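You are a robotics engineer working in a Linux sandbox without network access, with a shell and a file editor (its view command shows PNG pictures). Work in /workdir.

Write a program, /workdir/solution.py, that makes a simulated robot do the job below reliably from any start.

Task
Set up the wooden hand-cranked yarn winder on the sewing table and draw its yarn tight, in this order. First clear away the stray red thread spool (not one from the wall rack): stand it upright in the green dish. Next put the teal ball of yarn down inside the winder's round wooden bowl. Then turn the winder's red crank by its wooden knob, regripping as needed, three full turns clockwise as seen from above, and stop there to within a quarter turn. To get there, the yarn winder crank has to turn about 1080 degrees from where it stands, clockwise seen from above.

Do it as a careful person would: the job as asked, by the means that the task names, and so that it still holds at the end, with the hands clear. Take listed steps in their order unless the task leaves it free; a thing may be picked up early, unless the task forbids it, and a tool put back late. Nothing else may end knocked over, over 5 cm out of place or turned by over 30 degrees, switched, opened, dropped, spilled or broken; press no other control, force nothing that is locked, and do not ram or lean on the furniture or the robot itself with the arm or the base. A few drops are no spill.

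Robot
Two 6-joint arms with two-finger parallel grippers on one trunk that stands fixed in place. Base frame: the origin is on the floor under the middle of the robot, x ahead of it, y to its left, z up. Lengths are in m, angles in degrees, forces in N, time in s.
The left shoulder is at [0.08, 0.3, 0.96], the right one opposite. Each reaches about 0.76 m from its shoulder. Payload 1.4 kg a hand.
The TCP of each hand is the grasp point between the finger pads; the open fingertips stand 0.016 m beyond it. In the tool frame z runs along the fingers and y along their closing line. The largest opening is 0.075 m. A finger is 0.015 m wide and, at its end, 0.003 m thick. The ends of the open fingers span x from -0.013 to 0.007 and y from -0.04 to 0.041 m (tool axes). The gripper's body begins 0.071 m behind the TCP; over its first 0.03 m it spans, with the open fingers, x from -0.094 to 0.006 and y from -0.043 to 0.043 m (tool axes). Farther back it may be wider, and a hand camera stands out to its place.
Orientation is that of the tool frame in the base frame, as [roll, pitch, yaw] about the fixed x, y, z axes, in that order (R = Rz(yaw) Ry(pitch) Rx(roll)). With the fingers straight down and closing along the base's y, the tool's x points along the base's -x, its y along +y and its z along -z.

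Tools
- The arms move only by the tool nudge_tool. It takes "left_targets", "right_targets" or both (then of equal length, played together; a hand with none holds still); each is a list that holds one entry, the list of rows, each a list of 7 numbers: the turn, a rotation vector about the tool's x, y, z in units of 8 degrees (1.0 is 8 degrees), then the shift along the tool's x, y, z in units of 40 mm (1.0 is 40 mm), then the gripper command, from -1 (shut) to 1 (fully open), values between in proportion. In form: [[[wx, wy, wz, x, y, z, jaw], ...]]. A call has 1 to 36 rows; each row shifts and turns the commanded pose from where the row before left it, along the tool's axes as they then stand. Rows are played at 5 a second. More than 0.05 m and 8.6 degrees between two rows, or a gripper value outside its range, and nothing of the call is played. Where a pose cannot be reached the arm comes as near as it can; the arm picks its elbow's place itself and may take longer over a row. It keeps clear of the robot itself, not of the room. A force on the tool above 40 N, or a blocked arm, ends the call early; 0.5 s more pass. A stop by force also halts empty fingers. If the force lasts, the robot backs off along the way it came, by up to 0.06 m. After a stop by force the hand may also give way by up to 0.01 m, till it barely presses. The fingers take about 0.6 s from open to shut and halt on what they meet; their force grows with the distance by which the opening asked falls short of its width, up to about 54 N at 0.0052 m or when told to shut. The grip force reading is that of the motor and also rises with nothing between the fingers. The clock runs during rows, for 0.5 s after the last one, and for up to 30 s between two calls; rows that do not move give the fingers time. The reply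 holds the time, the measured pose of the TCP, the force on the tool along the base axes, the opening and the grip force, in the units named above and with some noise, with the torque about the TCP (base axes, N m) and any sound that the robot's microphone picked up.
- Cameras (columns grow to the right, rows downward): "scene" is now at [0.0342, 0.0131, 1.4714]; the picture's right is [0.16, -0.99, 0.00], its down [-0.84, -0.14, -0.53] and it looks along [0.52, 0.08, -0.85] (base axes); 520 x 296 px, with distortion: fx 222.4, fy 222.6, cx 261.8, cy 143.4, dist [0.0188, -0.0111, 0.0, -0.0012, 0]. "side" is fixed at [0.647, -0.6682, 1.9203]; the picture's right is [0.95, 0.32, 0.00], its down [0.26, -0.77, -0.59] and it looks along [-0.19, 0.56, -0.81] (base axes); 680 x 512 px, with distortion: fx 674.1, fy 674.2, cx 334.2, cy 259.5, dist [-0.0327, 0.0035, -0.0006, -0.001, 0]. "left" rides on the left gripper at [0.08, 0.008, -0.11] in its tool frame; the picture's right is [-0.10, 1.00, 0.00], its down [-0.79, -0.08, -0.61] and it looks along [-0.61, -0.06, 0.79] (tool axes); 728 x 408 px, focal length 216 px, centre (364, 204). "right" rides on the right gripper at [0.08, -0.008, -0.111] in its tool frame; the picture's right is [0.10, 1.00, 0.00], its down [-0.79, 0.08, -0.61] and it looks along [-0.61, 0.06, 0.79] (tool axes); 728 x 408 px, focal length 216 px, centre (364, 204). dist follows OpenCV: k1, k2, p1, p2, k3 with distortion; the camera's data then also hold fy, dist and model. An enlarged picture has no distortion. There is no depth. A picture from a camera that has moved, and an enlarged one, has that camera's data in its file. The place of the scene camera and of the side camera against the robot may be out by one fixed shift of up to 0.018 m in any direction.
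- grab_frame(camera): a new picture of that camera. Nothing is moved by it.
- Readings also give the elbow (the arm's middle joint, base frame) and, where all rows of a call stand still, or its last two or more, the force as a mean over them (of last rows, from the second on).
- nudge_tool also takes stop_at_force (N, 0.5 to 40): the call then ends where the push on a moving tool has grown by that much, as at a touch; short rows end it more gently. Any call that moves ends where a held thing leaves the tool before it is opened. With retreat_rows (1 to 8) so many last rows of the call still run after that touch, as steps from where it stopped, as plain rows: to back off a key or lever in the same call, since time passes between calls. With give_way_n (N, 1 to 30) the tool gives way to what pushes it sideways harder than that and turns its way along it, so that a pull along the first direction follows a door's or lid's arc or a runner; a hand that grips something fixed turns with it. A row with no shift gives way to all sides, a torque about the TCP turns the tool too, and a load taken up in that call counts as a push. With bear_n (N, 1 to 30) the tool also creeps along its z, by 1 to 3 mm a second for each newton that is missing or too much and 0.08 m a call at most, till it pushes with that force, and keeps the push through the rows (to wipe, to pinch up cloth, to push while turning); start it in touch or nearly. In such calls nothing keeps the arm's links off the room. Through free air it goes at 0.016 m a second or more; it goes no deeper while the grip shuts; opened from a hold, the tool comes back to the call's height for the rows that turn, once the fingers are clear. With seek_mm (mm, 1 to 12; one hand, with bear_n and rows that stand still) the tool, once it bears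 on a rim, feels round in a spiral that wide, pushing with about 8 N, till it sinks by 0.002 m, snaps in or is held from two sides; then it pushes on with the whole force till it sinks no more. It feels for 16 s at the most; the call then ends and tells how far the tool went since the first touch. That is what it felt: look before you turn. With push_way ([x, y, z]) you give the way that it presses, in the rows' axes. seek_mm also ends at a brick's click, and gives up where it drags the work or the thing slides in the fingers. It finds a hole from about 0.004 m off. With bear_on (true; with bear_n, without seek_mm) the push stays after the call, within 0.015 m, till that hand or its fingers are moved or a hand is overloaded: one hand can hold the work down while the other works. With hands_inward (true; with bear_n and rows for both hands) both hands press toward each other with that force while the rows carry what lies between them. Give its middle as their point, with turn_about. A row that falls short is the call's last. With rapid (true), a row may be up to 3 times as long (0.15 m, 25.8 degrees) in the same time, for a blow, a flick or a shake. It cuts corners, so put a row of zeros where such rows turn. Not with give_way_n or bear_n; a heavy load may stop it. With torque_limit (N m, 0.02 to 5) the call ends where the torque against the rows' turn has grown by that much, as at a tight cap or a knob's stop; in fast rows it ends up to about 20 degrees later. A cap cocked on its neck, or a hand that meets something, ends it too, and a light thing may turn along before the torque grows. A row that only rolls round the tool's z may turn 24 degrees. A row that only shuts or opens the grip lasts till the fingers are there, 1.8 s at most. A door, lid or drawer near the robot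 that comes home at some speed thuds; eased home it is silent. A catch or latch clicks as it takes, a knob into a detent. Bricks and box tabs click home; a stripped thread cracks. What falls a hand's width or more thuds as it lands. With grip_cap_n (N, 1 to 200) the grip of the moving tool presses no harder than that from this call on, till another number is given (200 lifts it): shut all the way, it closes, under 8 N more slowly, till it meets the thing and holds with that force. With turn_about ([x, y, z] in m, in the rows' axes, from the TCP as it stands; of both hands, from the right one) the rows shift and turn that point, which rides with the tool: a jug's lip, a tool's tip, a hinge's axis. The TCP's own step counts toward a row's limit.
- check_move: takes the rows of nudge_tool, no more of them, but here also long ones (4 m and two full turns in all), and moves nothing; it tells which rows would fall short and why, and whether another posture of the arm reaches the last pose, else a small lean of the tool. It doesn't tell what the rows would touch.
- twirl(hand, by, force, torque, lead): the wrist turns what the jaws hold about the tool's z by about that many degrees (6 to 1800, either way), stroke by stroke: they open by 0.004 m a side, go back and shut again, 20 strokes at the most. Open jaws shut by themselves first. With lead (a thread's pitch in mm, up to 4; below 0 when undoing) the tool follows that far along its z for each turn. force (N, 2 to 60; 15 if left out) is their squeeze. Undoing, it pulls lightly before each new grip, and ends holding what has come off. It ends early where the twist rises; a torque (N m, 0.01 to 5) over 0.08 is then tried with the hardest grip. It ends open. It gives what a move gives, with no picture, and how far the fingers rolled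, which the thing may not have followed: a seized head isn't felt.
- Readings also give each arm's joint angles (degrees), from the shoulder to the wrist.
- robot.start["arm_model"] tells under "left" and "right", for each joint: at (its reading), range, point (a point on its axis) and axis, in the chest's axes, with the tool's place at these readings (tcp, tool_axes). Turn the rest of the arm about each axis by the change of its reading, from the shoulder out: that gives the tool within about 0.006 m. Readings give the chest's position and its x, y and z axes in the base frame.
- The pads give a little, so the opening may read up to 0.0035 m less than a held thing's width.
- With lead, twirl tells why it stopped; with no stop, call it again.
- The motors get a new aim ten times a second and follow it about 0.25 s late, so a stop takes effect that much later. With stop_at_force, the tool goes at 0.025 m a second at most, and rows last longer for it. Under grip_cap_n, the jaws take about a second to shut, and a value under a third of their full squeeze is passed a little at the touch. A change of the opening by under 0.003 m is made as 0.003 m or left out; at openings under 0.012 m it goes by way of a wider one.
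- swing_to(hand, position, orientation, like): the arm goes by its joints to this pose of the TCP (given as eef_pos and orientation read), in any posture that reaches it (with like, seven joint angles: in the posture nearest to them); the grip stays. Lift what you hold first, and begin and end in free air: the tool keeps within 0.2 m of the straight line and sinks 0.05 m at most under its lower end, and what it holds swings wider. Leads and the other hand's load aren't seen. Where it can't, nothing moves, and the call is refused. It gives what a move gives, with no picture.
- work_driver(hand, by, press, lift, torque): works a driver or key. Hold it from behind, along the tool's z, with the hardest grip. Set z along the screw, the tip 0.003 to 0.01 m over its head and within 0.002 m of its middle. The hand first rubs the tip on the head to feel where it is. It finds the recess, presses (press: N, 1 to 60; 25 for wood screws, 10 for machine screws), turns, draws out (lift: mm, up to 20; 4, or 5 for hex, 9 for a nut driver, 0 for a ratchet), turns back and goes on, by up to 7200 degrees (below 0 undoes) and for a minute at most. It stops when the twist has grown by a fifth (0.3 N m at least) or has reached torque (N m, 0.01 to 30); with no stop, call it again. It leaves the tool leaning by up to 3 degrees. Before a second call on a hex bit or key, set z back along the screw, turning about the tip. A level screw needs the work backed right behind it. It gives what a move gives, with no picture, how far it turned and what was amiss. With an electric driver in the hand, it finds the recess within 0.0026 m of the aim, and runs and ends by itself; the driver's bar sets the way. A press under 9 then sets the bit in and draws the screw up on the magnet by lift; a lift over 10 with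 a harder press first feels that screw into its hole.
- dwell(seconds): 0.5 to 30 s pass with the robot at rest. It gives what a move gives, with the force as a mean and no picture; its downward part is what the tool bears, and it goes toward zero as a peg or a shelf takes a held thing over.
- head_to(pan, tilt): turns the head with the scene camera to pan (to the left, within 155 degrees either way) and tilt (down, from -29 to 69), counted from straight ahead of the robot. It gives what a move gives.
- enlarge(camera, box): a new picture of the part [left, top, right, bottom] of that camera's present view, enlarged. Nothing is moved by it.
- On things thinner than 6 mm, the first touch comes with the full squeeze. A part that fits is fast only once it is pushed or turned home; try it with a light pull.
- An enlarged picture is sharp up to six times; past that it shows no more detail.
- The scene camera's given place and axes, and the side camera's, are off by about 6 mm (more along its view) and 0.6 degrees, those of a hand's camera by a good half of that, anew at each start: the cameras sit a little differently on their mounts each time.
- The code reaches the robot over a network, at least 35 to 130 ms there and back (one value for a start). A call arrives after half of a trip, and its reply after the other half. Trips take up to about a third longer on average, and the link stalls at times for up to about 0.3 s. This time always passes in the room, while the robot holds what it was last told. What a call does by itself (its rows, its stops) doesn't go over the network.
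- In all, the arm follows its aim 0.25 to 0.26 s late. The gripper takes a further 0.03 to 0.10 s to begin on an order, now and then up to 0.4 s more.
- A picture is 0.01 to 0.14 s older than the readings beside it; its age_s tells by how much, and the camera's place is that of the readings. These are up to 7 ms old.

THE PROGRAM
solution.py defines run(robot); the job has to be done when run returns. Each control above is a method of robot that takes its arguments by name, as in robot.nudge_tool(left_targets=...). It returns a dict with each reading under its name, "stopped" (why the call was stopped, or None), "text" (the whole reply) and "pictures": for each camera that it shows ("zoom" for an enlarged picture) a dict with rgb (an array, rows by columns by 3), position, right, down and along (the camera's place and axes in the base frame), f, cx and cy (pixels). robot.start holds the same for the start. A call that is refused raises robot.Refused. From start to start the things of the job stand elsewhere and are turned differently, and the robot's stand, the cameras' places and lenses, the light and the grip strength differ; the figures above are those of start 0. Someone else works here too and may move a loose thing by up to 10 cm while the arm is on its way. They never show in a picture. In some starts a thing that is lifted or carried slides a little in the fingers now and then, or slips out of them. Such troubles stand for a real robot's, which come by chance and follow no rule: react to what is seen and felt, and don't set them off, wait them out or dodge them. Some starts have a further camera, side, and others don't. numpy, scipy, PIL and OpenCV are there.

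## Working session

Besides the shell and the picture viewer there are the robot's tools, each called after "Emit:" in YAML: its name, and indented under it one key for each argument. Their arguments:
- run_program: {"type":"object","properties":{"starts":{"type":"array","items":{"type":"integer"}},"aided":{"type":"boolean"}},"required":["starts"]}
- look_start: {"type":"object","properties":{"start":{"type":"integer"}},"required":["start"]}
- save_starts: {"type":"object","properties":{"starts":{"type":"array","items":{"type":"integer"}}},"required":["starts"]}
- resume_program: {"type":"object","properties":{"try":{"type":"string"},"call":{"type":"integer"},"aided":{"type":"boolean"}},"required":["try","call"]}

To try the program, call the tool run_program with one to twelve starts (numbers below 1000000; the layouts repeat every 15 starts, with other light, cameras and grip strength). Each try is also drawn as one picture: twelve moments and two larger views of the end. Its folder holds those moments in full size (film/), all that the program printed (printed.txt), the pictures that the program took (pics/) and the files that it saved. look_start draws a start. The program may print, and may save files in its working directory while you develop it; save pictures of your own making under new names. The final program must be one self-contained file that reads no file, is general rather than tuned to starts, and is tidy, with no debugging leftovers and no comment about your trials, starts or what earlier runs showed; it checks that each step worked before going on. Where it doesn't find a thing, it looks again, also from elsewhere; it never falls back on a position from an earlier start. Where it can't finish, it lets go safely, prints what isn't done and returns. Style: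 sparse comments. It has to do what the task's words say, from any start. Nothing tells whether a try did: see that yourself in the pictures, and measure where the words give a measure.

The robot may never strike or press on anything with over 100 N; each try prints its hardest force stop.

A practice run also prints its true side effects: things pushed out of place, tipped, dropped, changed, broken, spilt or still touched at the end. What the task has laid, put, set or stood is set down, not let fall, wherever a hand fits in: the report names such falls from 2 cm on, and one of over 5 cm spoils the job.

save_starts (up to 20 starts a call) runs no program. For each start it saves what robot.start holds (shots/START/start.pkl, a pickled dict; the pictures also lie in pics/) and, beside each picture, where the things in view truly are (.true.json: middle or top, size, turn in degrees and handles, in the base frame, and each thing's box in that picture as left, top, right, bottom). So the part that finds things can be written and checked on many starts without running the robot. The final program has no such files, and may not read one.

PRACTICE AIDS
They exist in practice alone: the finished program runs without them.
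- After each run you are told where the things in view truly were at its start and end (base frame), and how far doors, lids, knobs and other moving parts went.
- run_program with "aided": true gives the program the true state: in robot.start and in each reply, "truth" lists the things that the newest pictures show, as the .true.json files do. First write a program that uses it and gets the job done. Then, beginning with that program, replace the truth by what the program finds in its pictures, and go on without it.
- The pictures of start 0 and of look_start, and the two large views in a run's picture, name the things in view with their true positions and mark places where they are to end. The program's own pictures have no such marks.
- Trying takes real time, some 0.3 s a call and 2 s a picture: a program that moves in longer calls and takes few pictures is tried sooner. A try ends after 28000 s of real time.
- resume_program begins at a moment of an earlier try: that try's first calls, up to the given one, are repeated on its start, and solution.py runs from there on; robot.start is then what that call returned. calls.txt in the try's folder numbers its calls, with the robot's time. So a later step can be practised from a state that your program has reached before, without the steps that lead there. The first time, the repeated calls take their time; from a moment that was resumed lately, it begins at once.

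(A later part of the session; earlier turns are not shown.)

View /workdir/runs/017_start108/film.png

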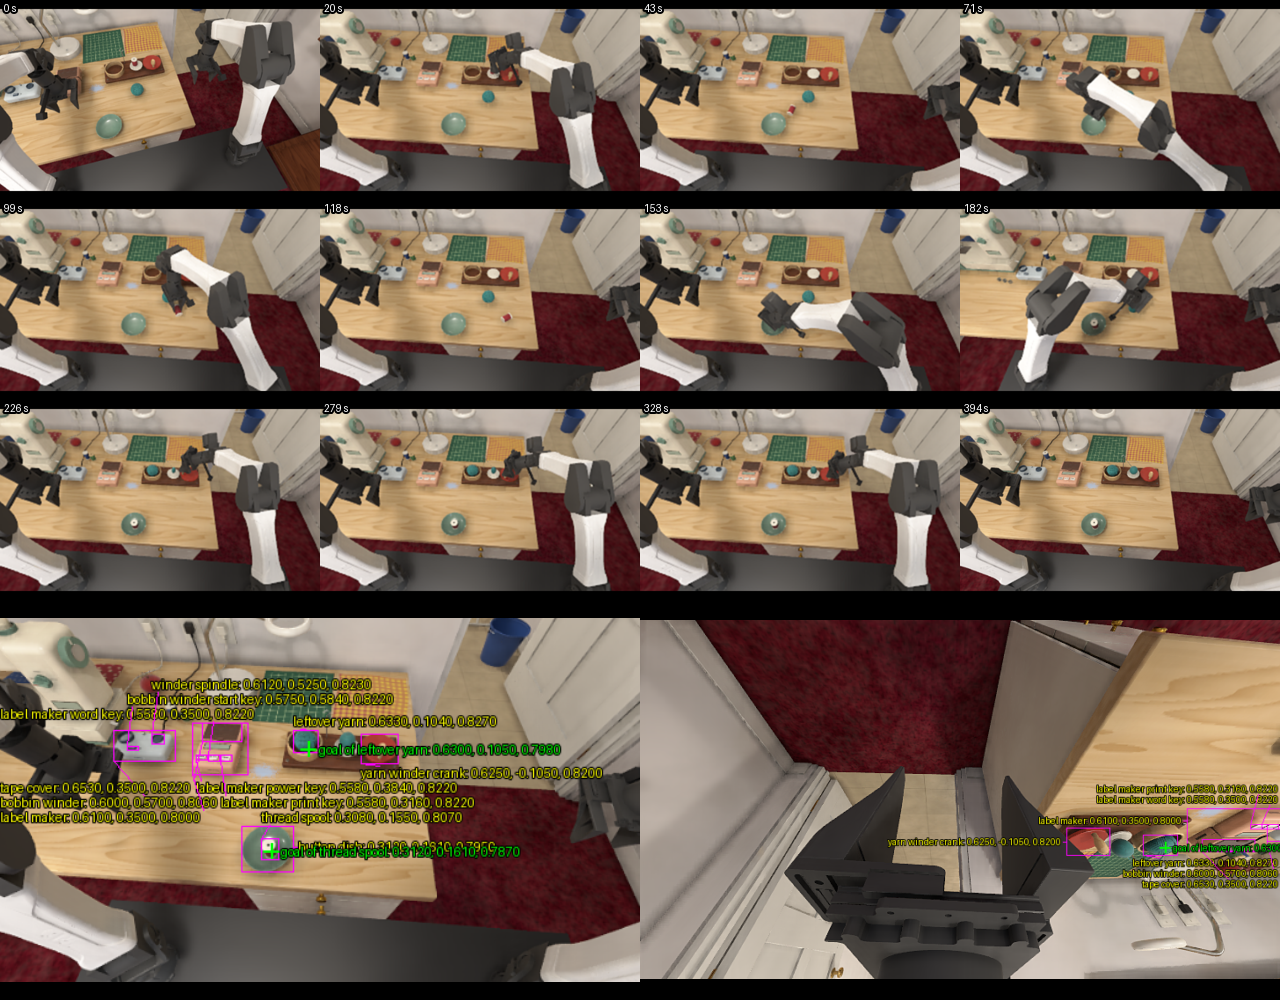

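```bash
cd /workdir && ls && wc -l src/*.py solution.py && cat src/b_arm.py
```

```text
a.png
b.png
build.py
c.png
c1.txt
c2.txt
colstat.py
core.py
dims.py
ed.py
fing.py
kin.py
lib0.py
logsheet.py
m_scene.png
mont.py
pics
runs
sheet.py
shots
show.py
solution.py
src
start0
t_ball.py
t_ball2.py
t_cover.py
t_dz.py
t_knob.py
t_patch.py
t_plan.py
t_reach.py
t_reach2.py
t_refit.py
t_spool.py
t_sum.py
tab.py
test1.py
tips.py
   288 src/a_vision.py
   240 src/b_arm.py
   472 src/c_job.py
    57 src/dev.py
    19 src/dev_drop.py
    20 src/dev_fake.py
     4 src/dev_survey.py
   106 src/vis.py
  1000 solution.py
  2206 total


# ---------------------------------------------------------------- the arms

class Trouble(Exception):
    """Something did not go as planned."""


class Shifted(Trouble):
    """A thing is not where it was seen before."""


class Pose(namedtuple("Pose", "point azimuth tilt")):
    """A hand that closes level, its fingers leaning by tilt from straight down toward azimuth."""

    @property
    def axes(self):
        (c, s, _), (down, ahead, _) = heading(self.azimuth), heading(self.tilt)
        return np.array([[-c * down, -s, c * ahead], [-s * down, c, s * ahead], [-ahead, 0.0, -down]])

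    def moved(self, by):
        return self._replace(point=self.point + by)

    def back(self, distance):
        return self.moved(-distance * self.axes[:, 2])

    def raised_to(self, z):
        return self.moved(UP * max(z - self.point[2], 0.0))

    def turned(self, pivot, degrees):
        point = pivot + Rotation.from_euler("z", degrees, degrees=True).apply(self.point - pivot)
        return Pose(point, self.azimuth + degrees, self.tilt)


def between(start, end, stride, pivot=None):
    """Poses from start (left out) to end: in a straight line, or round an upright axis through pivot."""
    turn = abs(end.azimuth - start.azimuth) + abs(end.tilt - start.tilt)
    count = int(max(norm(end.point - start.point) / stride, turn / 6)) + 1
    if pivot is None:
        pivot, sweep = start.point, 0.0
    else:
        sweep = wrap(bearing(end.point - pivot) - bearing(start.point - pivot))
    end = end.turned(pivot, -sweep)
    return [Pose(*(a + (b - a) * t for a, b in zip(start, end))).turned(pivot, sweep * t)
            for t in np.arange(1, count + 1) / count]


# Balls round the fingers, the body, the wrist and the camera: x, y, z in the tool frame, radius, room wanted.
HAND = np.array([[-3, 39, 10, 4, 18], [-3, -39, 10, 4, 18], [-10, 42, -20, 13, 18], [-10, -42, -20, 13, 18],
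                 [-25, 42, -58, 28, 25], [-25, -42, -58, 28, 25], [-72, 25, -92, 28, 25], [-72, -25, -92, 28, 25],
                 [-44, 0, -150, 55, 30], [45, 0, -135, 14, 30], [87, 0, -119, 16, 45]]) / 1000
OPEN = 0.075


def gaps(pose, obstacles, opening=OPEN):
    """How far each ball of the hand is from the table, the robot's stand and the obstacles (x, y, radius, top)."""
    balls = HAND[:, :3].copy()
    balls[:6, 1] -= np.sign(balls[:6, 1]) * (OPEN - opening) / 2
    centres = pose.point + balls @ pose.axes.T
    posts = np.array([(0.06, 0.3, 0.06, 1.0), (0.06, -0.3, 0.06, 1.0), *obstacles])
    aside = np.c_[norm(centres[:, None, :2] - posts[:, :2], axis=2) - posts[:, 2], centres[:, 0] - 0.16]
    above = centres[:, 2:] - np.append(posts[:, 3], 0.85)
    distance = np.hypot(aside.clip(0), above.clip(0)).min(1)
    distance[4:] = np.minimum(distance[4:], centres[4:, 2] - TABLE)
    return distance - HAND[:, 3]


class Arm:
    SPAN, PITCH = 0.511, 85.0

    def __init__(self, robot, side):
        self.robot, self.side = robot, side
        self.base = np.array(robot.start["chest position"]) + robot.start["arm_model"][side]["point"][0]
        self.base[2] = robot.start["chest position"][2]
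        self.parking = Pose(self.base + [0.25, 0.6 * self.base[1], 0.0], 0.0, 10.0)
        self.camera, self.mount = Camera(robot, side), None
        self.camera_error, self.calibration = np.zeros(3), 0.0
        self.read(robot.start)
        self.take_aim_from_reading()
        self.opening = self.gap
        self.load, self.held = None, None

    def read(self, reply):
        self.at = np.array(reply[f"{self.side}_eef_pos"])
        self.axes = Rotation.from_euler("xyz", reply[f"{self.side}_orientation"], degrees=True).as_matrix()
        self.gap = reply[f"{self.side}_finger_gap"]
        frame = self.camera.frame
        self.mount = self.mount or ((frame.eye - self.at) @ self.axes, frame.axes @ self.axes)
        frame.eye, frame.axes = self.at + self.axes @ self.mount[0], self.mount[1] @ self.axes.T
        self.camera.shift = self.axes @ self.camera_error

    def take_aim_from_reading(self):
        azimuth = self.facing(self.at) + wrap(bearing(self.axes[:, 1]) - 90 - self.facing(self.at))
        tilt = bearing([-self.axes[2, 2], self.axes[:, 2] @ heading(azimuth)])
        self.aim, self.aim_axes = Pose(self.at, azimuth, tilt), self.axes

    def facing(self, point):
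        return bearing(point - self.base)

    def posture(self, pose):
        """The span from shoulder to wrist, how far out the wrist is, and the wrist's pitch, yaw and roll."""
        upper, lower = 0.264, 0.2523
        x, _, z = pose.axes.T
        wrist = pose.point - 0.166 * z - 0.044 * x - self.base
        out = unit(level(wrist))
        link = unit((z @ out) * out + z[2] * UP)
        wrist = wrist - 0.074 * link - 0.02 * out
        bend = np.arccos(np.clip((wrist @ wrist - upper ** 2 - lower ** 2) / (2 * upper * lower), -1, 1))
        forearm = bearing([wrist[2], wrist @ out]) + bearing([lower + upper * np.cos(bend), upper * np.sin(bend)])
        pitch = 166.2 - bearing([-link[2], link @ out]) - forearm
        return norm(wrist), wrist @ out, pitch, angle(z, link), angle(x, link[2] * out - (link @ out) * UP)

    def ease(self, pose):
        """How well a pose lies within the arm's range: 0 at its border, 1 far inside."""
        span, out, pitch, yaw, roll = self.posture(pose)
        return min((self.SPAN - span) / 0.02, (out - 0.08) / 0.06, (self.PITCH - abs(pitch)) / 15, (75 - yaw) / 20,
                   (112 - roll) / 15, 1.0)

    def cost(self, poses, obstacles, opening=OPEN, error=0.0):
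        """Low for poses that are easy to reach and leave room round the hand; infinite if they are not."""
        ease = min(self.ease(pose) for pose in poses)
        if ease <= 0:
            return np.inf
        room = np.min([gaps(pose.moved(-error), obstacles, opening) for pose in poses], axis=0) / HAND[:, 4]
        if room.min() <= 0:
            return np.inf
        askew = poses[0].azimuth - self.facing(poses[0].point)
        return 0.6 * (1 - ease) ** 2 + 2 * ((1 - room).clip(0) ** 2).sum() + (askew / 100) ** 2

    def stretched(self, pose, most=12):
        """The pose, with the fingers leaning further out if the arm falls short otherwise."""
        for more in range(most + 1):
            span, _, pitch, _, _ = self.posture(pose._replace(tilt=pose.tilt + more))
            if span < self.SPAN and pitch < self.PITCH:
                return pose._replace(tilt=pose.tilt + more)
        return pose

    def play(self, poses, **options):
        poses = [step for start, end in zip([self.aim, *poses], poses) for step in between(start, end, 0.04)]
        for first in range(0, len(poses), 36):
            rows, aim, axes = [], self.aim, self.aim_axes
            for pose in poses[first:first + 36]:
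                turn = Rotation.from_matrix(axes.T @ pose.axes).as_rotvec(degrees=True)
                shift = (pose.point - aim.point) @ axes
                rows.append([*(turn / 8).tolist(), *(shift / 0.04).tolist(), 2 * self.opening / OPEN - 1])
                aim, axes = pose, pose.axes
            reply = self.robot.nudge_tool(**{f"{self.side}_targets": [rows]}, **options)
            self.aim, self.aim_axes = aim, axes
            self.read(reply)
            if reply["stopped"] or "out of reach" in reply["text"]:
                self.take_aim_from_reading()
                raise Trouble(f"the {self.side} arm stopped: {reply['stopped'] or 'out of reach'}")

    def slide(self, to, stride=0.012):
        self.play(between(self.aim, self.stretched(to), stride))

    def reach(self, point, tolerance=0.0025, tries=3):
        """Bring the measured TCP to a point nearby; the soft joints leave it short of its aim."""
        for _ in range(tries):
            if norm(point - self.at) > tolerance:
                self.slide(self.aim.moved(point - self.at))
                if self.bearing_down():
                    return

    def bearing_down(self):
        return self.at[2] - self.aim.point[2] > 0.018

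    def travel(self, goal, obstacles):
        """Go to a pose by the lowest way that clears the obstacles."""
        load = self.at[2] - self.carried().centre[2] + 0.015 if self.load else 0.0
        for height in np.arange(TABLE + 0.09, TABLE + 0.21, 0.015):
            start, end = self.aim.raised_to(height), goal.raised_to(height)
            across = [self.stretched(p, 40) for p in [start, *between(start, end, 0.025, self.base)]]
            if all(gaps(p.moved(-UP * load), obstacles).min() > 0.028 for p in across):
                break
        self.play(between(self.aim, across[0], 0.02) + across + between(across[-1], self.stretched(goal), 0.015))

    def park(self, obstacles):
        if norm(self.aim.point - self.parking.point) > 0.02:
            if self.at[2] < TABLE + 0.1:
                self.slide(self.aim.back(0.085))
            self.opening = OPEN
            self.travel(self.parking, obstacles)
            if norm(self.at - self.aim.point) > 0.01:
                self.take_aim_from_reading()

    def set_jaws(self, opening, **options):
        self.opening = opening
        self.play([self.aim] * 4, **options)

    def release(self, opening):
        """Open the jaws; if they meet a wall on the way, draw back a little and try again."""
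        self.load = None
        for _ in range(4):
            self.set_jaws(opening)
            if self.gap > opening - 0.004:
                return
            self.opening = self.gap - 0.003
            self.slide(self.aim.back(0.007), stride=0.002)

    def take(self, shape, thing):
        """Note a thing's place in the tool frame."""
        self.load = shape
        self.held = thing._replace(centre=(thing.centre - self.at) @ self.axes, axis=thing.axis @ self.axes)

    def carried(self):
        return self.held._replace(centre=self.at + self.axes @ self.held.centre, axis=self.axes @ self.held.axis)

    def holding(self):
        return self.opening == 0 and self.gap > 0.016

    def confirm_hold(self):
        if not self.holding():
            raise Trouble(f"the {self.load.name} is not in the hand")

    def calibrate(self):
        """Take the camera's error out, so that the open fingers are seen where they are read."""
        if self.calibration > 0.6:
            return
        pair = [(FINGER * [1, side, 1]) @ self.axes.T for side in (-1, 1)]
        shape = Shape("fingers", lambda view, centre, axis: ([centre + f for f in pair], []), [-1 / 3] * 3, 0.4, 0.03)
        seen = fit(self.camera.zoom(self.at, 0.05), shape, self.at, search=0.01)
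        if seen.support > max(self.calibration, 0.4):
            self.calibration = seen.support
            self.camera_error = self.camera_error + (self.at - seen.centre) @ self.axes
            self.camera.shift = self.axes @ self.camera_error

    def see(self, shape, expected, search, lean=4.0, least=0.45):
        view = self.camera.zoom(expected.centre, shape.radius + search)
        seen = fit(view, shape, expected.centre, expected.axis, search, lean=lean)
        off = seen.centre - expected.centre
        if norm(off) > search + 0.03 or abs(off[2]) > 0.04:
            seen = seen._replace(support=0.0)
        if seen.support < least:
            raise Shifted(f"the {shape.name} is not where it was")
        return seen

    def levelled(self, seen):
        """Where to move to meet an upright thing; the hand leans off its reading by as much as the thing seems to."""
        return self.at + swing(seen.axis, UP) @ (seen.centre - self.at)
```

```bash
cd /workdir && cat src/c_job.py
```

```text
# ---------------------------------------------------------------- what is where

def lying(thing):
    return abs(thing.axis[2]) < 0.7


def extent(shape, axis, way=UP):
    """How far the spool or the ball reaches from its centre in some direction."""
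    along, across = abs(axis @ way), norm(np.cross(axis, way))
    if shape is SPOOL:
        return SPOOL_HALF * along + SPOOL_RADIUS * across
    return np.hypot(BALL_HALF * along, BALL_RADIUS * across)


def knob_at(pivot, degrees):
    return pivot + CRANK_RADIUS * heading(degrees) + (KNOB_MIDDLE - DISC_TOP) * UP


class Scene:
    """The things of the job as they were last seen."""

    def __init__(self, robot, arms):
        self.robot, self.arms = robot, arms
        self.head, self.pan = Camera(robot, "scene"), None
        self.things = {}
        self.crank_angle = None

    def __getitem__(self, shape):
        return self.things[shape]

    def on_winder(self, distance):
        disc = self[DISC].centre
        return disc + distance * unit(level(self[BOWL].centre - disc))

    def board(self):
        return [(self.on_winder(d), 0.062, BOARD) for d in np.linspace(-0.005, DISC_TO_BOWL + 0.005, 8)]

    def floor(self, point):
        """The height of whatever lies under a point."""
        tops = [(self.on_winder(0), 0.052, DISC_TOP), (self.on_winder(DISC_TO_PLATTER), 0.036, PLATTER)]
        tops += self.board()
        if DISH in self.things:
            tops.append((self[DISH].centre, DISH_RADIUS, DISH_FLOOR))
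        return TABLE + next((top for centre, radius, top in tops if norm(level(point - centre)) < radius), 0.0)

    def obstacles(self, apart_from=None):
        """Upright cylinders round all that stands on the table, less those round a given point."""
        if BOWL not in self.things:
            return [(*WORK_MIDDLE[:2], 0.1, TABLE + 0.06)]
        posts = [(self.on_winder(DISC_TO_PLATTER), 0.036, PLATTER), (self[DISC].centre, 0.052, DISC_TOP),
                  (self[BOWL].centre, 0.051, 0.048), (knob_at(self[DISC].centre, self.crank_angle), 0.012, 0.095)]
        behind = np.cross(self.on_winder(1) - self.on_winder(0), UP)
        posts.append((self.on_winder(0.14) + 0.04 * behind * np.sign(behind[0]), 0.012, 0.12))  # the yarn guide
        loose = (DISH, DISH_RADIUS, DISH_RIM), (BALL, BALL_RADIUS, BALL_HALF), (SPOOL, 0.02, SPOOL_HALF)
        for shape, radius, top in loose:
            if shape in self.things:
                posts.append((self[shape].centre, radius, self[shape].centre[2] - TABLE + top))
        if apart_from is not None:
            posts = [post for post in posts if norm(level(post[0] - apart_from)) > post[1]]
        return [(*centre[:2], radius, TABLE + top) for centre, radius, top in posts + self.board()]

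    def dish_rim(self):
        rim = [self[DISH].centre + DISH_RADIUS * heading(a) for a in range(0, 360, 18)]
        return [(*point[:2], 0.005, TABLE + DISH_RIM) for point in rim]

    def free_spots(self, apart_from=None):
        """Places on the table in front of the winder with nothing near."""
        posts = np.array(self.obstacles(apart_from))
        spots = [level(self.on_winder(along)) + [-front, 0.0, TABLE]
                 for along in np.arange(0.02, 0.35, 0.08) for front in (0.17, 0.27)]
        return [spot for spot in spots if min(norm(posts[:, :2] - spot[:2], axis=1) - posts[:, 2]) > 0.05]

    def cameras(self):
        """The head's camera turned three ways, then those of the free hands over the table."""
        for pan in (5, 30, -20):
            if pan != self.pan:
                self.robot.head_to(pan=pan, tilt=57)
                self.pan, self.head.frame = pan, View(self.robot.grab_frame(camera="scene")["pictures"]["scene"])
            yield self.head
        for arm in self.arms:
            if arm.opening > 0:
                azimuth = arm.facing(WORK_MIDDLE)
                arm.travel(Pose(arm.base + 0.38 * heading(azimuth) + 0.03 * UP, azimuth, 15.0), self.obstacles())
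                yield arm.camera
                arm.park(self.obstacles())

    def survey(self, *shapes):
        missing = list(shapes)
        for camera in self.cameras():
            overview = camera.zoom(WORK_MIDDLE, 0.3)
            while missing and self.find(camera, overview, missing[0]):
                missing.pop(0)
            if not missing:
                return
        raise Trouble(f"cannot find the {missing[0].name}")

    def resting(self, view, pixel, height):
        """The point on a pixel's ray that lies so high above whatever is under it."""
        for top in (DISC_TOP, PLATTER, BOARD, DISH_FLOOR, 0.0):
            point = view.at_height(pixel, TABLE + top + height)
            if self.floor(point) >= TABLE + top:
                return point

    def guesses(self, view, shape, pixel):
        """The ways in which the shape could rest at a pixel, upright first."""
        if shape is DISC:
            return [(view.at_height(pixel, TABLE + DISC_TOP), UP)]
        if shape is DISH:
            return [(view.at_height(pixel, TABLE + 0.02) - (0.02 - DISH_FLOOR) * UP, UP)]
        axes = [UP] + [heading(a) for a in range(0, 180, 30)]
        return [(self.resting(view, pixel, extent(shape, axis)), axis) for axis in axes]

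    def find(self, camera, overview, shape):
        """Look for a thing where it was last, then wherever its colour shows."""
        pixels = [p for p in patches(overview, shape) if within_work(overview.at_height(p, TABLE + 0.02))][:5]
        if shape in self.things:
            pixels.insert(0, overview.project(self[shape].centre + 0.016 * UP * (shape is DISH)))
        for pixel in pixels:
            guesses = self.guesses(overview, shape, pixel)
            view = camera.zoom(guesses[0][0], shape.radius + 0.03)
            seen = fit(view, shape, *guesses[0], 0.025, keep_height=True)
            if seen.support < 0.75:
                fits = [fit(view, shape, *guess, 0.025, keep_height=True, lean=15) for guess in guesses[1:]]
                fits = [f._replace(support=f.support - 0.12) for f in fits]  # a freer fit has to show more
                seen = max([seen, *fits], key=lambda f: f.support)
            if seen.support <= shape.sure:
                continue
            if shape is DISC and not self.find_winder(camera, overview, view, seen.centre):
                continue
            if shape is SPOOL:
                seen = seen._replace(axis=unit(level(seen.axis)) if lying(seen) else UP)
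            self.things[shape] = seen
            return True
        return False

    def find_winder(self, camera, overview, view, pivot):
        """Find the bowl and the knob that go with a crank's disc."""
        if BOWL not in self.things:
            places = [pivot + DISC_TO_BOWL * heading(a) + (BOARD - DISC_TOP) * UP for a in np.arange(0, 360, 1.5)]
            place = places[best_place(overview, BOWL, places)]
            bowl = fit(camera.zoom(place, 0.08), BOWL, place, search=0.01, keep_height=True)
            if bowl.support < BOWL.sure:
                return False
            self.things[BOWL] = bowl
        degrees = np.arange(0.0, 360.0, 4.0)
        self.note_crank(degrees[best_place(view, KNOB, [knob_at(pivot, a) for a in degrees])])
        return True

    def note_crank(self, degrees):
        """Keep the knob's bearing as one continuous number over all turns."""
        before = degrees if self.crank_angle is None else self.crank_angle
        self.crank_angle = before + wrap(degrees - before)

    def holds(self, holder, shape):
        thing = self[shape]
        return norm(level(thing.centre - self[holder].centre)) < 0.025 and not (shape is SPOOL and lying(thing))


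def within_work(point):
    return 0.22 < point[0] < 0.8 and -0.35 < point[1] < 0.45


# ---------------------------------------------------------------- the job

GRIP_FORCE = {SPOOL: 25, BALL: 15, KNOB: 35}
STANDOFF, HOVER, ABOVE_CENTRE, ROUND_KNOB = 0.11, 0.065, 0.005, 0.052
DETOUR = 4.0  # the cost of setting a thing down on the way
ATTEMPTS = 15
TILTS = range(-35, 66, 5)


def grasp_point(shape, thing, hand_axes):
    """A lying spool is taken toward the end that will be up."""
    if shape is SPOOL and lying(thing):
        return thing.centre + 0.008 * UP - 0.01 * level(hand_axes[:, 2])
    return thing.centre + ABOVE_CENTRE * UP


def opening_for(shape, axis, hand_axes):
    return min(2 * extent(shape, axis, hand_axes[:, 1]) + 0.028, OPEN)


def all_round(arm, point):
    return [Pose(point, arm.facing(point) + askew, tilt) for askew in range(-105, 106, 15) for tilt in TILTS]


def in_and_out(pose, lift):
    return [pose, pose.back(0.04), pose.back(STANDOFF), pose.moved(lift * UP)]


class Releases:
    """The poses in which an arm can set a thing down on one of some floors."""

    def __init__(self, scene, arm, shape, floors, may_lie=False):
        self.shape, self.may_lie, self.poses, self.costs = shape, may_lie, [], []
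        for floor in floors:
            obstacles = scene.obstacles(apart_from=floor) + scene.dish_rim()
            for pose in all_round(arm, floor + (extent(shape, UP) + ABOVE_CENTRE) * UP):
                self.poses.append(pose)
                self.costs.append(arm.cost(in_and_out(pose, HOVER), obstacles, opening_for(shape, UP, pose.axes)))
        self.axes = np.array([p.axes for p in self.poses])
        self.toward_arms = np.array([[unit(level(a.base - p.point)) for a in scene.arms] for p in self.poses])

    def best(self, held_axis):
        """The cost and the pose of the best release for a thing whose axis lies so in the tool frame."""
        if not self.poses:
            return np.inf, None
        axes = self.axes @ held_axis
        lean = np.degrees(np.arccos(abs(axes[:, 2]).clip(0, 1)))
        if self.shape is BALL:
            extra = (np.minimum(lean, 90 - lean) / 40) ** 2
        else:
            # A spool that stays lying is easiest to stand up later if it points at one of the arms.
            pointing = abs((self.toward_arms * axes[:, None]).sum(2)).max(1)
            as_it_lies = np.where(self.may_lie & (lean > 80), DETOUR + 10 * (1 - pointing), np.inf)
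            extra = np.where(lean < 18, (lean / 15) ** 2, as_it_lies)
        best = np.argmin(extra + self.costs)
        return self.costs[best] + extra[best], self.poses[best]


class Job:
    def __init__(self, robot):
        self.robot = robot
        self.arms = [Arm(robot, side) for side in ("left", "right")]
        self.scene = Scene(robot, self.arms)
        self.crank_goal, self.delivered, self.failed_grasps = None, set(), []
        self.steps = [("stand the spool in the dish", lambda: self.transfer(SPOOL, DISH)),
                      ("put the ball in the bowl", lambda: self.transfer(BALL, BOWL)),
                      ("turn the crank three turns", self.wind)]
        self.left_to_do = self.steps

    def check(self):
        """Look at the table with the hands clear and note which steps are still to do."""
        self.clear_hands()
        self.scene.survey(DISC, DISH, BALL, SPOOL)
        if self.crank_goal is None:
            self.crank_goal = self.scene.crank_angle - CRANK_TURN
        done = (SPOOL in self.delivered and self.scene.holds(DISH, SPOOL),
                BALL in self.delivered and self.scene.holds(BOWL, BALL),
                self.scene.crank_angle - self.crank_goal < 30)
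        self.left_to_do = [step for step, ok in zip(self.steps, done) if not ok]

    def clear_hands(self):
        for arm in self.arms:
            if arm.load:
                arm.set_jaws(0.0)
                if arm.holding():
                    self.put_aside(arm)
            arm.load = None
            if arm.opening == 0:
                arm.set_jaws(OPEN)
            arm.park(self.scene.obstacles())

    def let_go(self):
        """As a last resort, lower what is held until it touches, open the hands and take them away."""
        for arm in self.arms:
            if arm.load and arm.holding():
                with suppress(Trouble, self.robot.Refused):
                    down = arm.aim.moved((TABLE + 0.015 - arm.at[2]) * UP)
                    arm.play(between(arm.aim, down, 0.005), stop_at_force=8)
            with suppress(Trouble, self.robot.Refused):
                arm.release(OPEN)
                arm.park(self.scene.obstacles())

    # ---- spool and ball

    def grasps(self, arm, shape):
        """The grasps that are open to an arm, with their costs."""
        thing = self.scene[shape]
        point = thing.centre
        poses = all_round(arm, point)
        if shape is SPOOL and lying(thing):
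            askew = [wrap(bearing(thing.axis) + turn - arm.facing(point)) for turn in range(0, 360, 90)]
            poses = [Pose(point, arm.facing(point) + a, tilt) for a in askew for tilt in TILTS]
        obstacles = self.scene.obstacles(apart_from=point)
        failed = [pose for other, pose in self.failed_grasps if other is arm and norm(pose.point - point) < 0.02]
        for pose in poses:
            pose = pose._replace(point=grasp_point(shape, thing, pose.axes))
            cost = arm.cost(in_and_out(pose, 0.05), obstacles, opening_for(shape, thing.axis, pose.axes))
            failures = sum(abs(other.azimuth - pose.azimuth) < 20 for other in failed)
            if cost < np.inf:
                yield cost + failures + ((pose.tilt - 35) / 100) ** 2, pose

    def plan_grasp(self, shape, holder):
        """The arm and the grasp that take a thing to its holder, or else to a better place to try again from."""
        thing, best = self.scene[shape], (np.inf, None, None)
        grasps = {arm: list(self.grasps(arm, shape)) for arm in self.arms}
        for detour, floors in ((0.0, [self.scene[holder].centre]), (DETOUR, self.scene.free_spots(thing.centre))):
            for arm in self.arms:
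                if grasps[arm] and detour < best[0]:
                    releases = Releases(self.scene, arm, shape, floors, may_lie=detour > 0)
                    plans = [(detour + cost + releases.best(thing.axis @ pose.axes)[0], arm, pose)
                             for cost, pose in grasps[arm]]
                    best = min(best, *plans, key=lambda plan: plan[0])
        if best[0] == np.inf:
            raise Trouble(f"no hand can take the {shape.name}")
        return best[1:]

    def transfer(self, shape, holder):
        arm, grasp = self.plan_grasp(shape, holder)
        self.failed_grasps.append((arm, grasp))
        self.pick(arm, grasp, shape)
        self.failed_grasps.clear()
        for _ in range(3):
            try:
                return self.deliver(arm, holder)
            except Shifted as trouble:
                print(f"Trouble: {trouble}")
                aside = arm.aim.raised_to(TABLE + 0.11).turned(arm.base, 35 * np.sign(arm.base[1]))
                arm.travel(aside, self.scene.obstacles())
                self.scene.survey(DISC, DISH)

    def pick(self, arm, grasp, shape):
        thing = self.scene[shape]
        arm.travel(grasp.back(STANDOFF), self.scene.obstacles())
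        arm.calibrate()
        arm.opening = opening_for(shape, thing.axis, grasp.axes)
        axis, stages = thing.axis, [(0.035, 0.055), (0.012, 0.03), (0.01, 0.0)]
        upright = angle(axis, UP) < 2
        for search, back in stages + stages[-1:] * int(upright):
            thing = arm.see(shape, thing._replace(axis=axis), search, lean=1.5 if upright else 15.0)
            arm.reach(grasp_point(shape, thing, arm.axes) - back * arm.axes[:, 2])
        arm.take(shape, thing)
        self.delivered.discard(shape)
        arm.set_jaws(0.0, grip_cap_n=GRIP_FORCE[shape])
        arm.play([arm.aim] * 4)
        arm.confirm_hold()
        del self.scene.things[shape]
        arm.slide(arm.aim.moved(0.045 * UP))
        self.look_at_load(arm)

    def look_at_load(self, arm):
        """See where the held thing sits; it may have slid in the fingers."""
        arm.confirm_hold()
        load = arm.carried()
        if arm.load is SPOOL:
            seen = arm.see(SPOOL, load, 0.025, least=0.0)
        else:
            squeeze = (arm.gap + 0.001) / (2 * extent(BALL, load.axis, arm.axes[:, 1]))
            seen = arm.see(squeezed_ball(arm.axes[:, 1], squeeze), load, 0.025, lean=0.0, least=0.0)
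        if seen.support > 0.5:
            arm.take(arm.load, seen)

    def carry(self, arm, releases):
        """Carry the load to just above the best of the releases, and return that release."""
        cost, release = releases.best(arm.held.axis)
        if cost == np.inf:
            raise Trouble(f"the {arm.side} hand cannot set the {arm.load.name} down there as it holds it")
        hover = release.moved(HOVER * UP - 0.02 * heading(arm.facing(release.point)))
        arm.travel(hover, self.scene.obstacles())
        arm.reach(hover.point, tolerance=0.008, tries=1)
        return release

    def deliver(self, arm, holder):
        shape, target = arm.load, self.scene[holder]
        self.carry(arm, Releases(self.scene, arm, shape, [target.centre]))
        for search, height in ((0.035, 0.035), (0.012, 0.008)):
            target = arm.see(holder, target._replace(axis=UP), search)
            self.look_at_load(arm)
            if shape is SPOOL and abs(arm.carried().axis @ target.axis) < 0.9:
                raise Shifted("the spool has turned in the fingers")
            point = self.resting_point(arm, target)
            if holder is BOWL:  # the fingers have less room in the bowl than the ball has
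                off_middle = level(point - arm.levelled(target))
                point = point - off_middle * min(1.0, 0.007 / norm(off_middle))
            arm.reach(point + height * UP)
        arm.see(holder, target._replace(axis=UP), 0.012, least=0.3)
        self.set_down(arm, point, self.scene[holder].centre)
        self.delivered.add(shape)

    def put_aside(self, arm):
        release = self.carry(arm, Releases(self.scene, arm, arm.load, self.scene.free_spots(), may_lie=True))
        spot = level(release.point) + TABLE * UP
        self.look_at_load(arm)
        point = self.resting_point(arm, Fit(spot, UP, 0.0))
        for height in (0.03, 0.008):
            arm.reach(point + height * UP)
        self.set_down(arm, point, spot)

    def resting_point(self, arm, floor):
        """Where the TCP will be when its load stands on a floor."""
        load, righted = arm.carried(), swing(floor.axis, UP)
        return arm.levelled(floor) + extent(arm.load, righted @ load.axis) * UP - righted @ (load.centre - arm.at)

    def set_down(self, arm, point, floor):
        """Lower the load until the hand stops following, and let go."""
        for _ in range(8):
            before = arm.at[2]
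            arm.slide(arm.aim.moved(-0.004 * UP))
            if before - arm.at[2] < 0.0015 and (arm.at[2] < point[2] + 0.006 or arm.bearing_down()):
                break
        arm.confirm_hold()
        shape, axis = arm.load, arm.carried().axis
        self.scene.things[shape] = Fit(floor + extent(shape, axis) * UP, axis, 0.0)
        arm.release(opening_for(shape, axis, arm.axes))

    # ---- crank

    def plan_stroke(self, arms, pivot, knob):
        """The arm, its first pose and the sweep for the next stroke; the hand turns along with the crank."""
        error = pivot - self.scene[DISC].centre
        obstacles = self.scene.obstacles(apart_from=knob_at(pivot - error, self.scene.crank_angle))
        plans = []
        for arm, tilt, most in product(arms, range(40, 69, 4), range(20, 81, 10)):
            sweep = min(most, self.scene.crank_angle - self.crank_goal)
            middle = Pose(knob + ABOVE_CENTRE * UP, 0.0, tilt).turned(pivot, -sweep / 2)
            middle = middle._replace(azimuth=arm.facing(middle.point))
            poses = [middle.turned(pivot, sweep * t) for t in (0, 0.25, -0.25, -0.5, 0.5)]
            cost = arm.cost(poses, obstacles, OPEN, error) + 25 / sweep + (tilt / 120) ** 2
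            plans.append((cost, arm, poses[-1], sweep))
        cost, *plan = min(plans, key=lambda plan: plan[0])
        if cost == np.inf:
            raise Trouble("the knob is out of reach")
        return plan

    def see_knob(self, arm, knob):
        seen = arm.see(KNOB, Fit(knob, UP, 0.0), 0.01, lean=5.0, least=0.0)
        return seen.centre if seen.support > KNOB.sure else knob

    def wind(self):
        scene = self.scene
        pivot = scene[DISC].centre
        arm, start, _ = self.plan_stroke(self.arms, pivot, knob_at(pivot, scene.crank_angle))
        arm.travel(start.back(STANDOFF).moved(0.03 * UP), scene.obstacles())
        arm.calibrate()
        pivot = arm.levelled(arm.see(DISC, scene[DISC], 0.035))
        knob = knob_at(pivot, scene.crank_angle)
        arm.opening = ROUND_KNOB
        arm.slide(self.plan_stroke([arm], pivot, knob)[1].back(0.045))
        knob, before = self.see_knob(arm, knob), np.inf
        while scene.crank_angle - self.crank_goal > 8:
            _, start, sweep = self.plan_stroke([arm], pivot, knob)
            arm.slide(start)
            knob = self.see_knob(arm, knob)
            arm.reach(knob + ABOVE_CENTRE * UP, tolerance=0.004, tries=2)
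            scene.note_crank(bearing(knob - pivot))
            if before - scene.crank_angle < 3:
                raise Trouble("the crank has not turned")
            before = scene.crank_angle
            knob = self.stroke(arm, pivot, knob, sweep)

    def stroke(self, arm, pivot, knob, sweep):
        """Grip the knob, carry it clockwise by sweep and let go; returns where it has got to."""
        arm.set_jaws(0.0, grip_cap_n=GRIP_FORCE[KNOB])
        if not 0.016 < arm.gap < 0.03:
            raise Trouble("the knob is not in the hand")
        held = (knob - arm.at) @ arm.axes
        try:
            arm.play(between(arm.aim, arm.aim._replace(point=arm.at).turned(pivot, -sweep), 0.005, pivot))
        finally:
            knob = level(arm.at + arm.axes @ held) + knob[2] * UP
            self.scene.note_crank(bearing(knob - pivot))
        arm.opening = ROUND_KNOB
        arm.slide(arm.aim.back(0.004), stride=0.001)
        return knob


def run(robot):
    job = Job(robot)
    for attempts_left in range(ATTEMPTS, -1, -1):
        try:
            job.check()
            if not job.left_to_do or not attempts_left:
                break
            job.left_to_do[0][1]()
        except (Trouble, robot.Refused) as trouble:
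            print(f"Trouble: {trouble}")
    else:
        job.let_go()
    print("Not done: " + ", ".join(name for name, _ in job.left_to_do) if job.left_to_do else "Done.")
```

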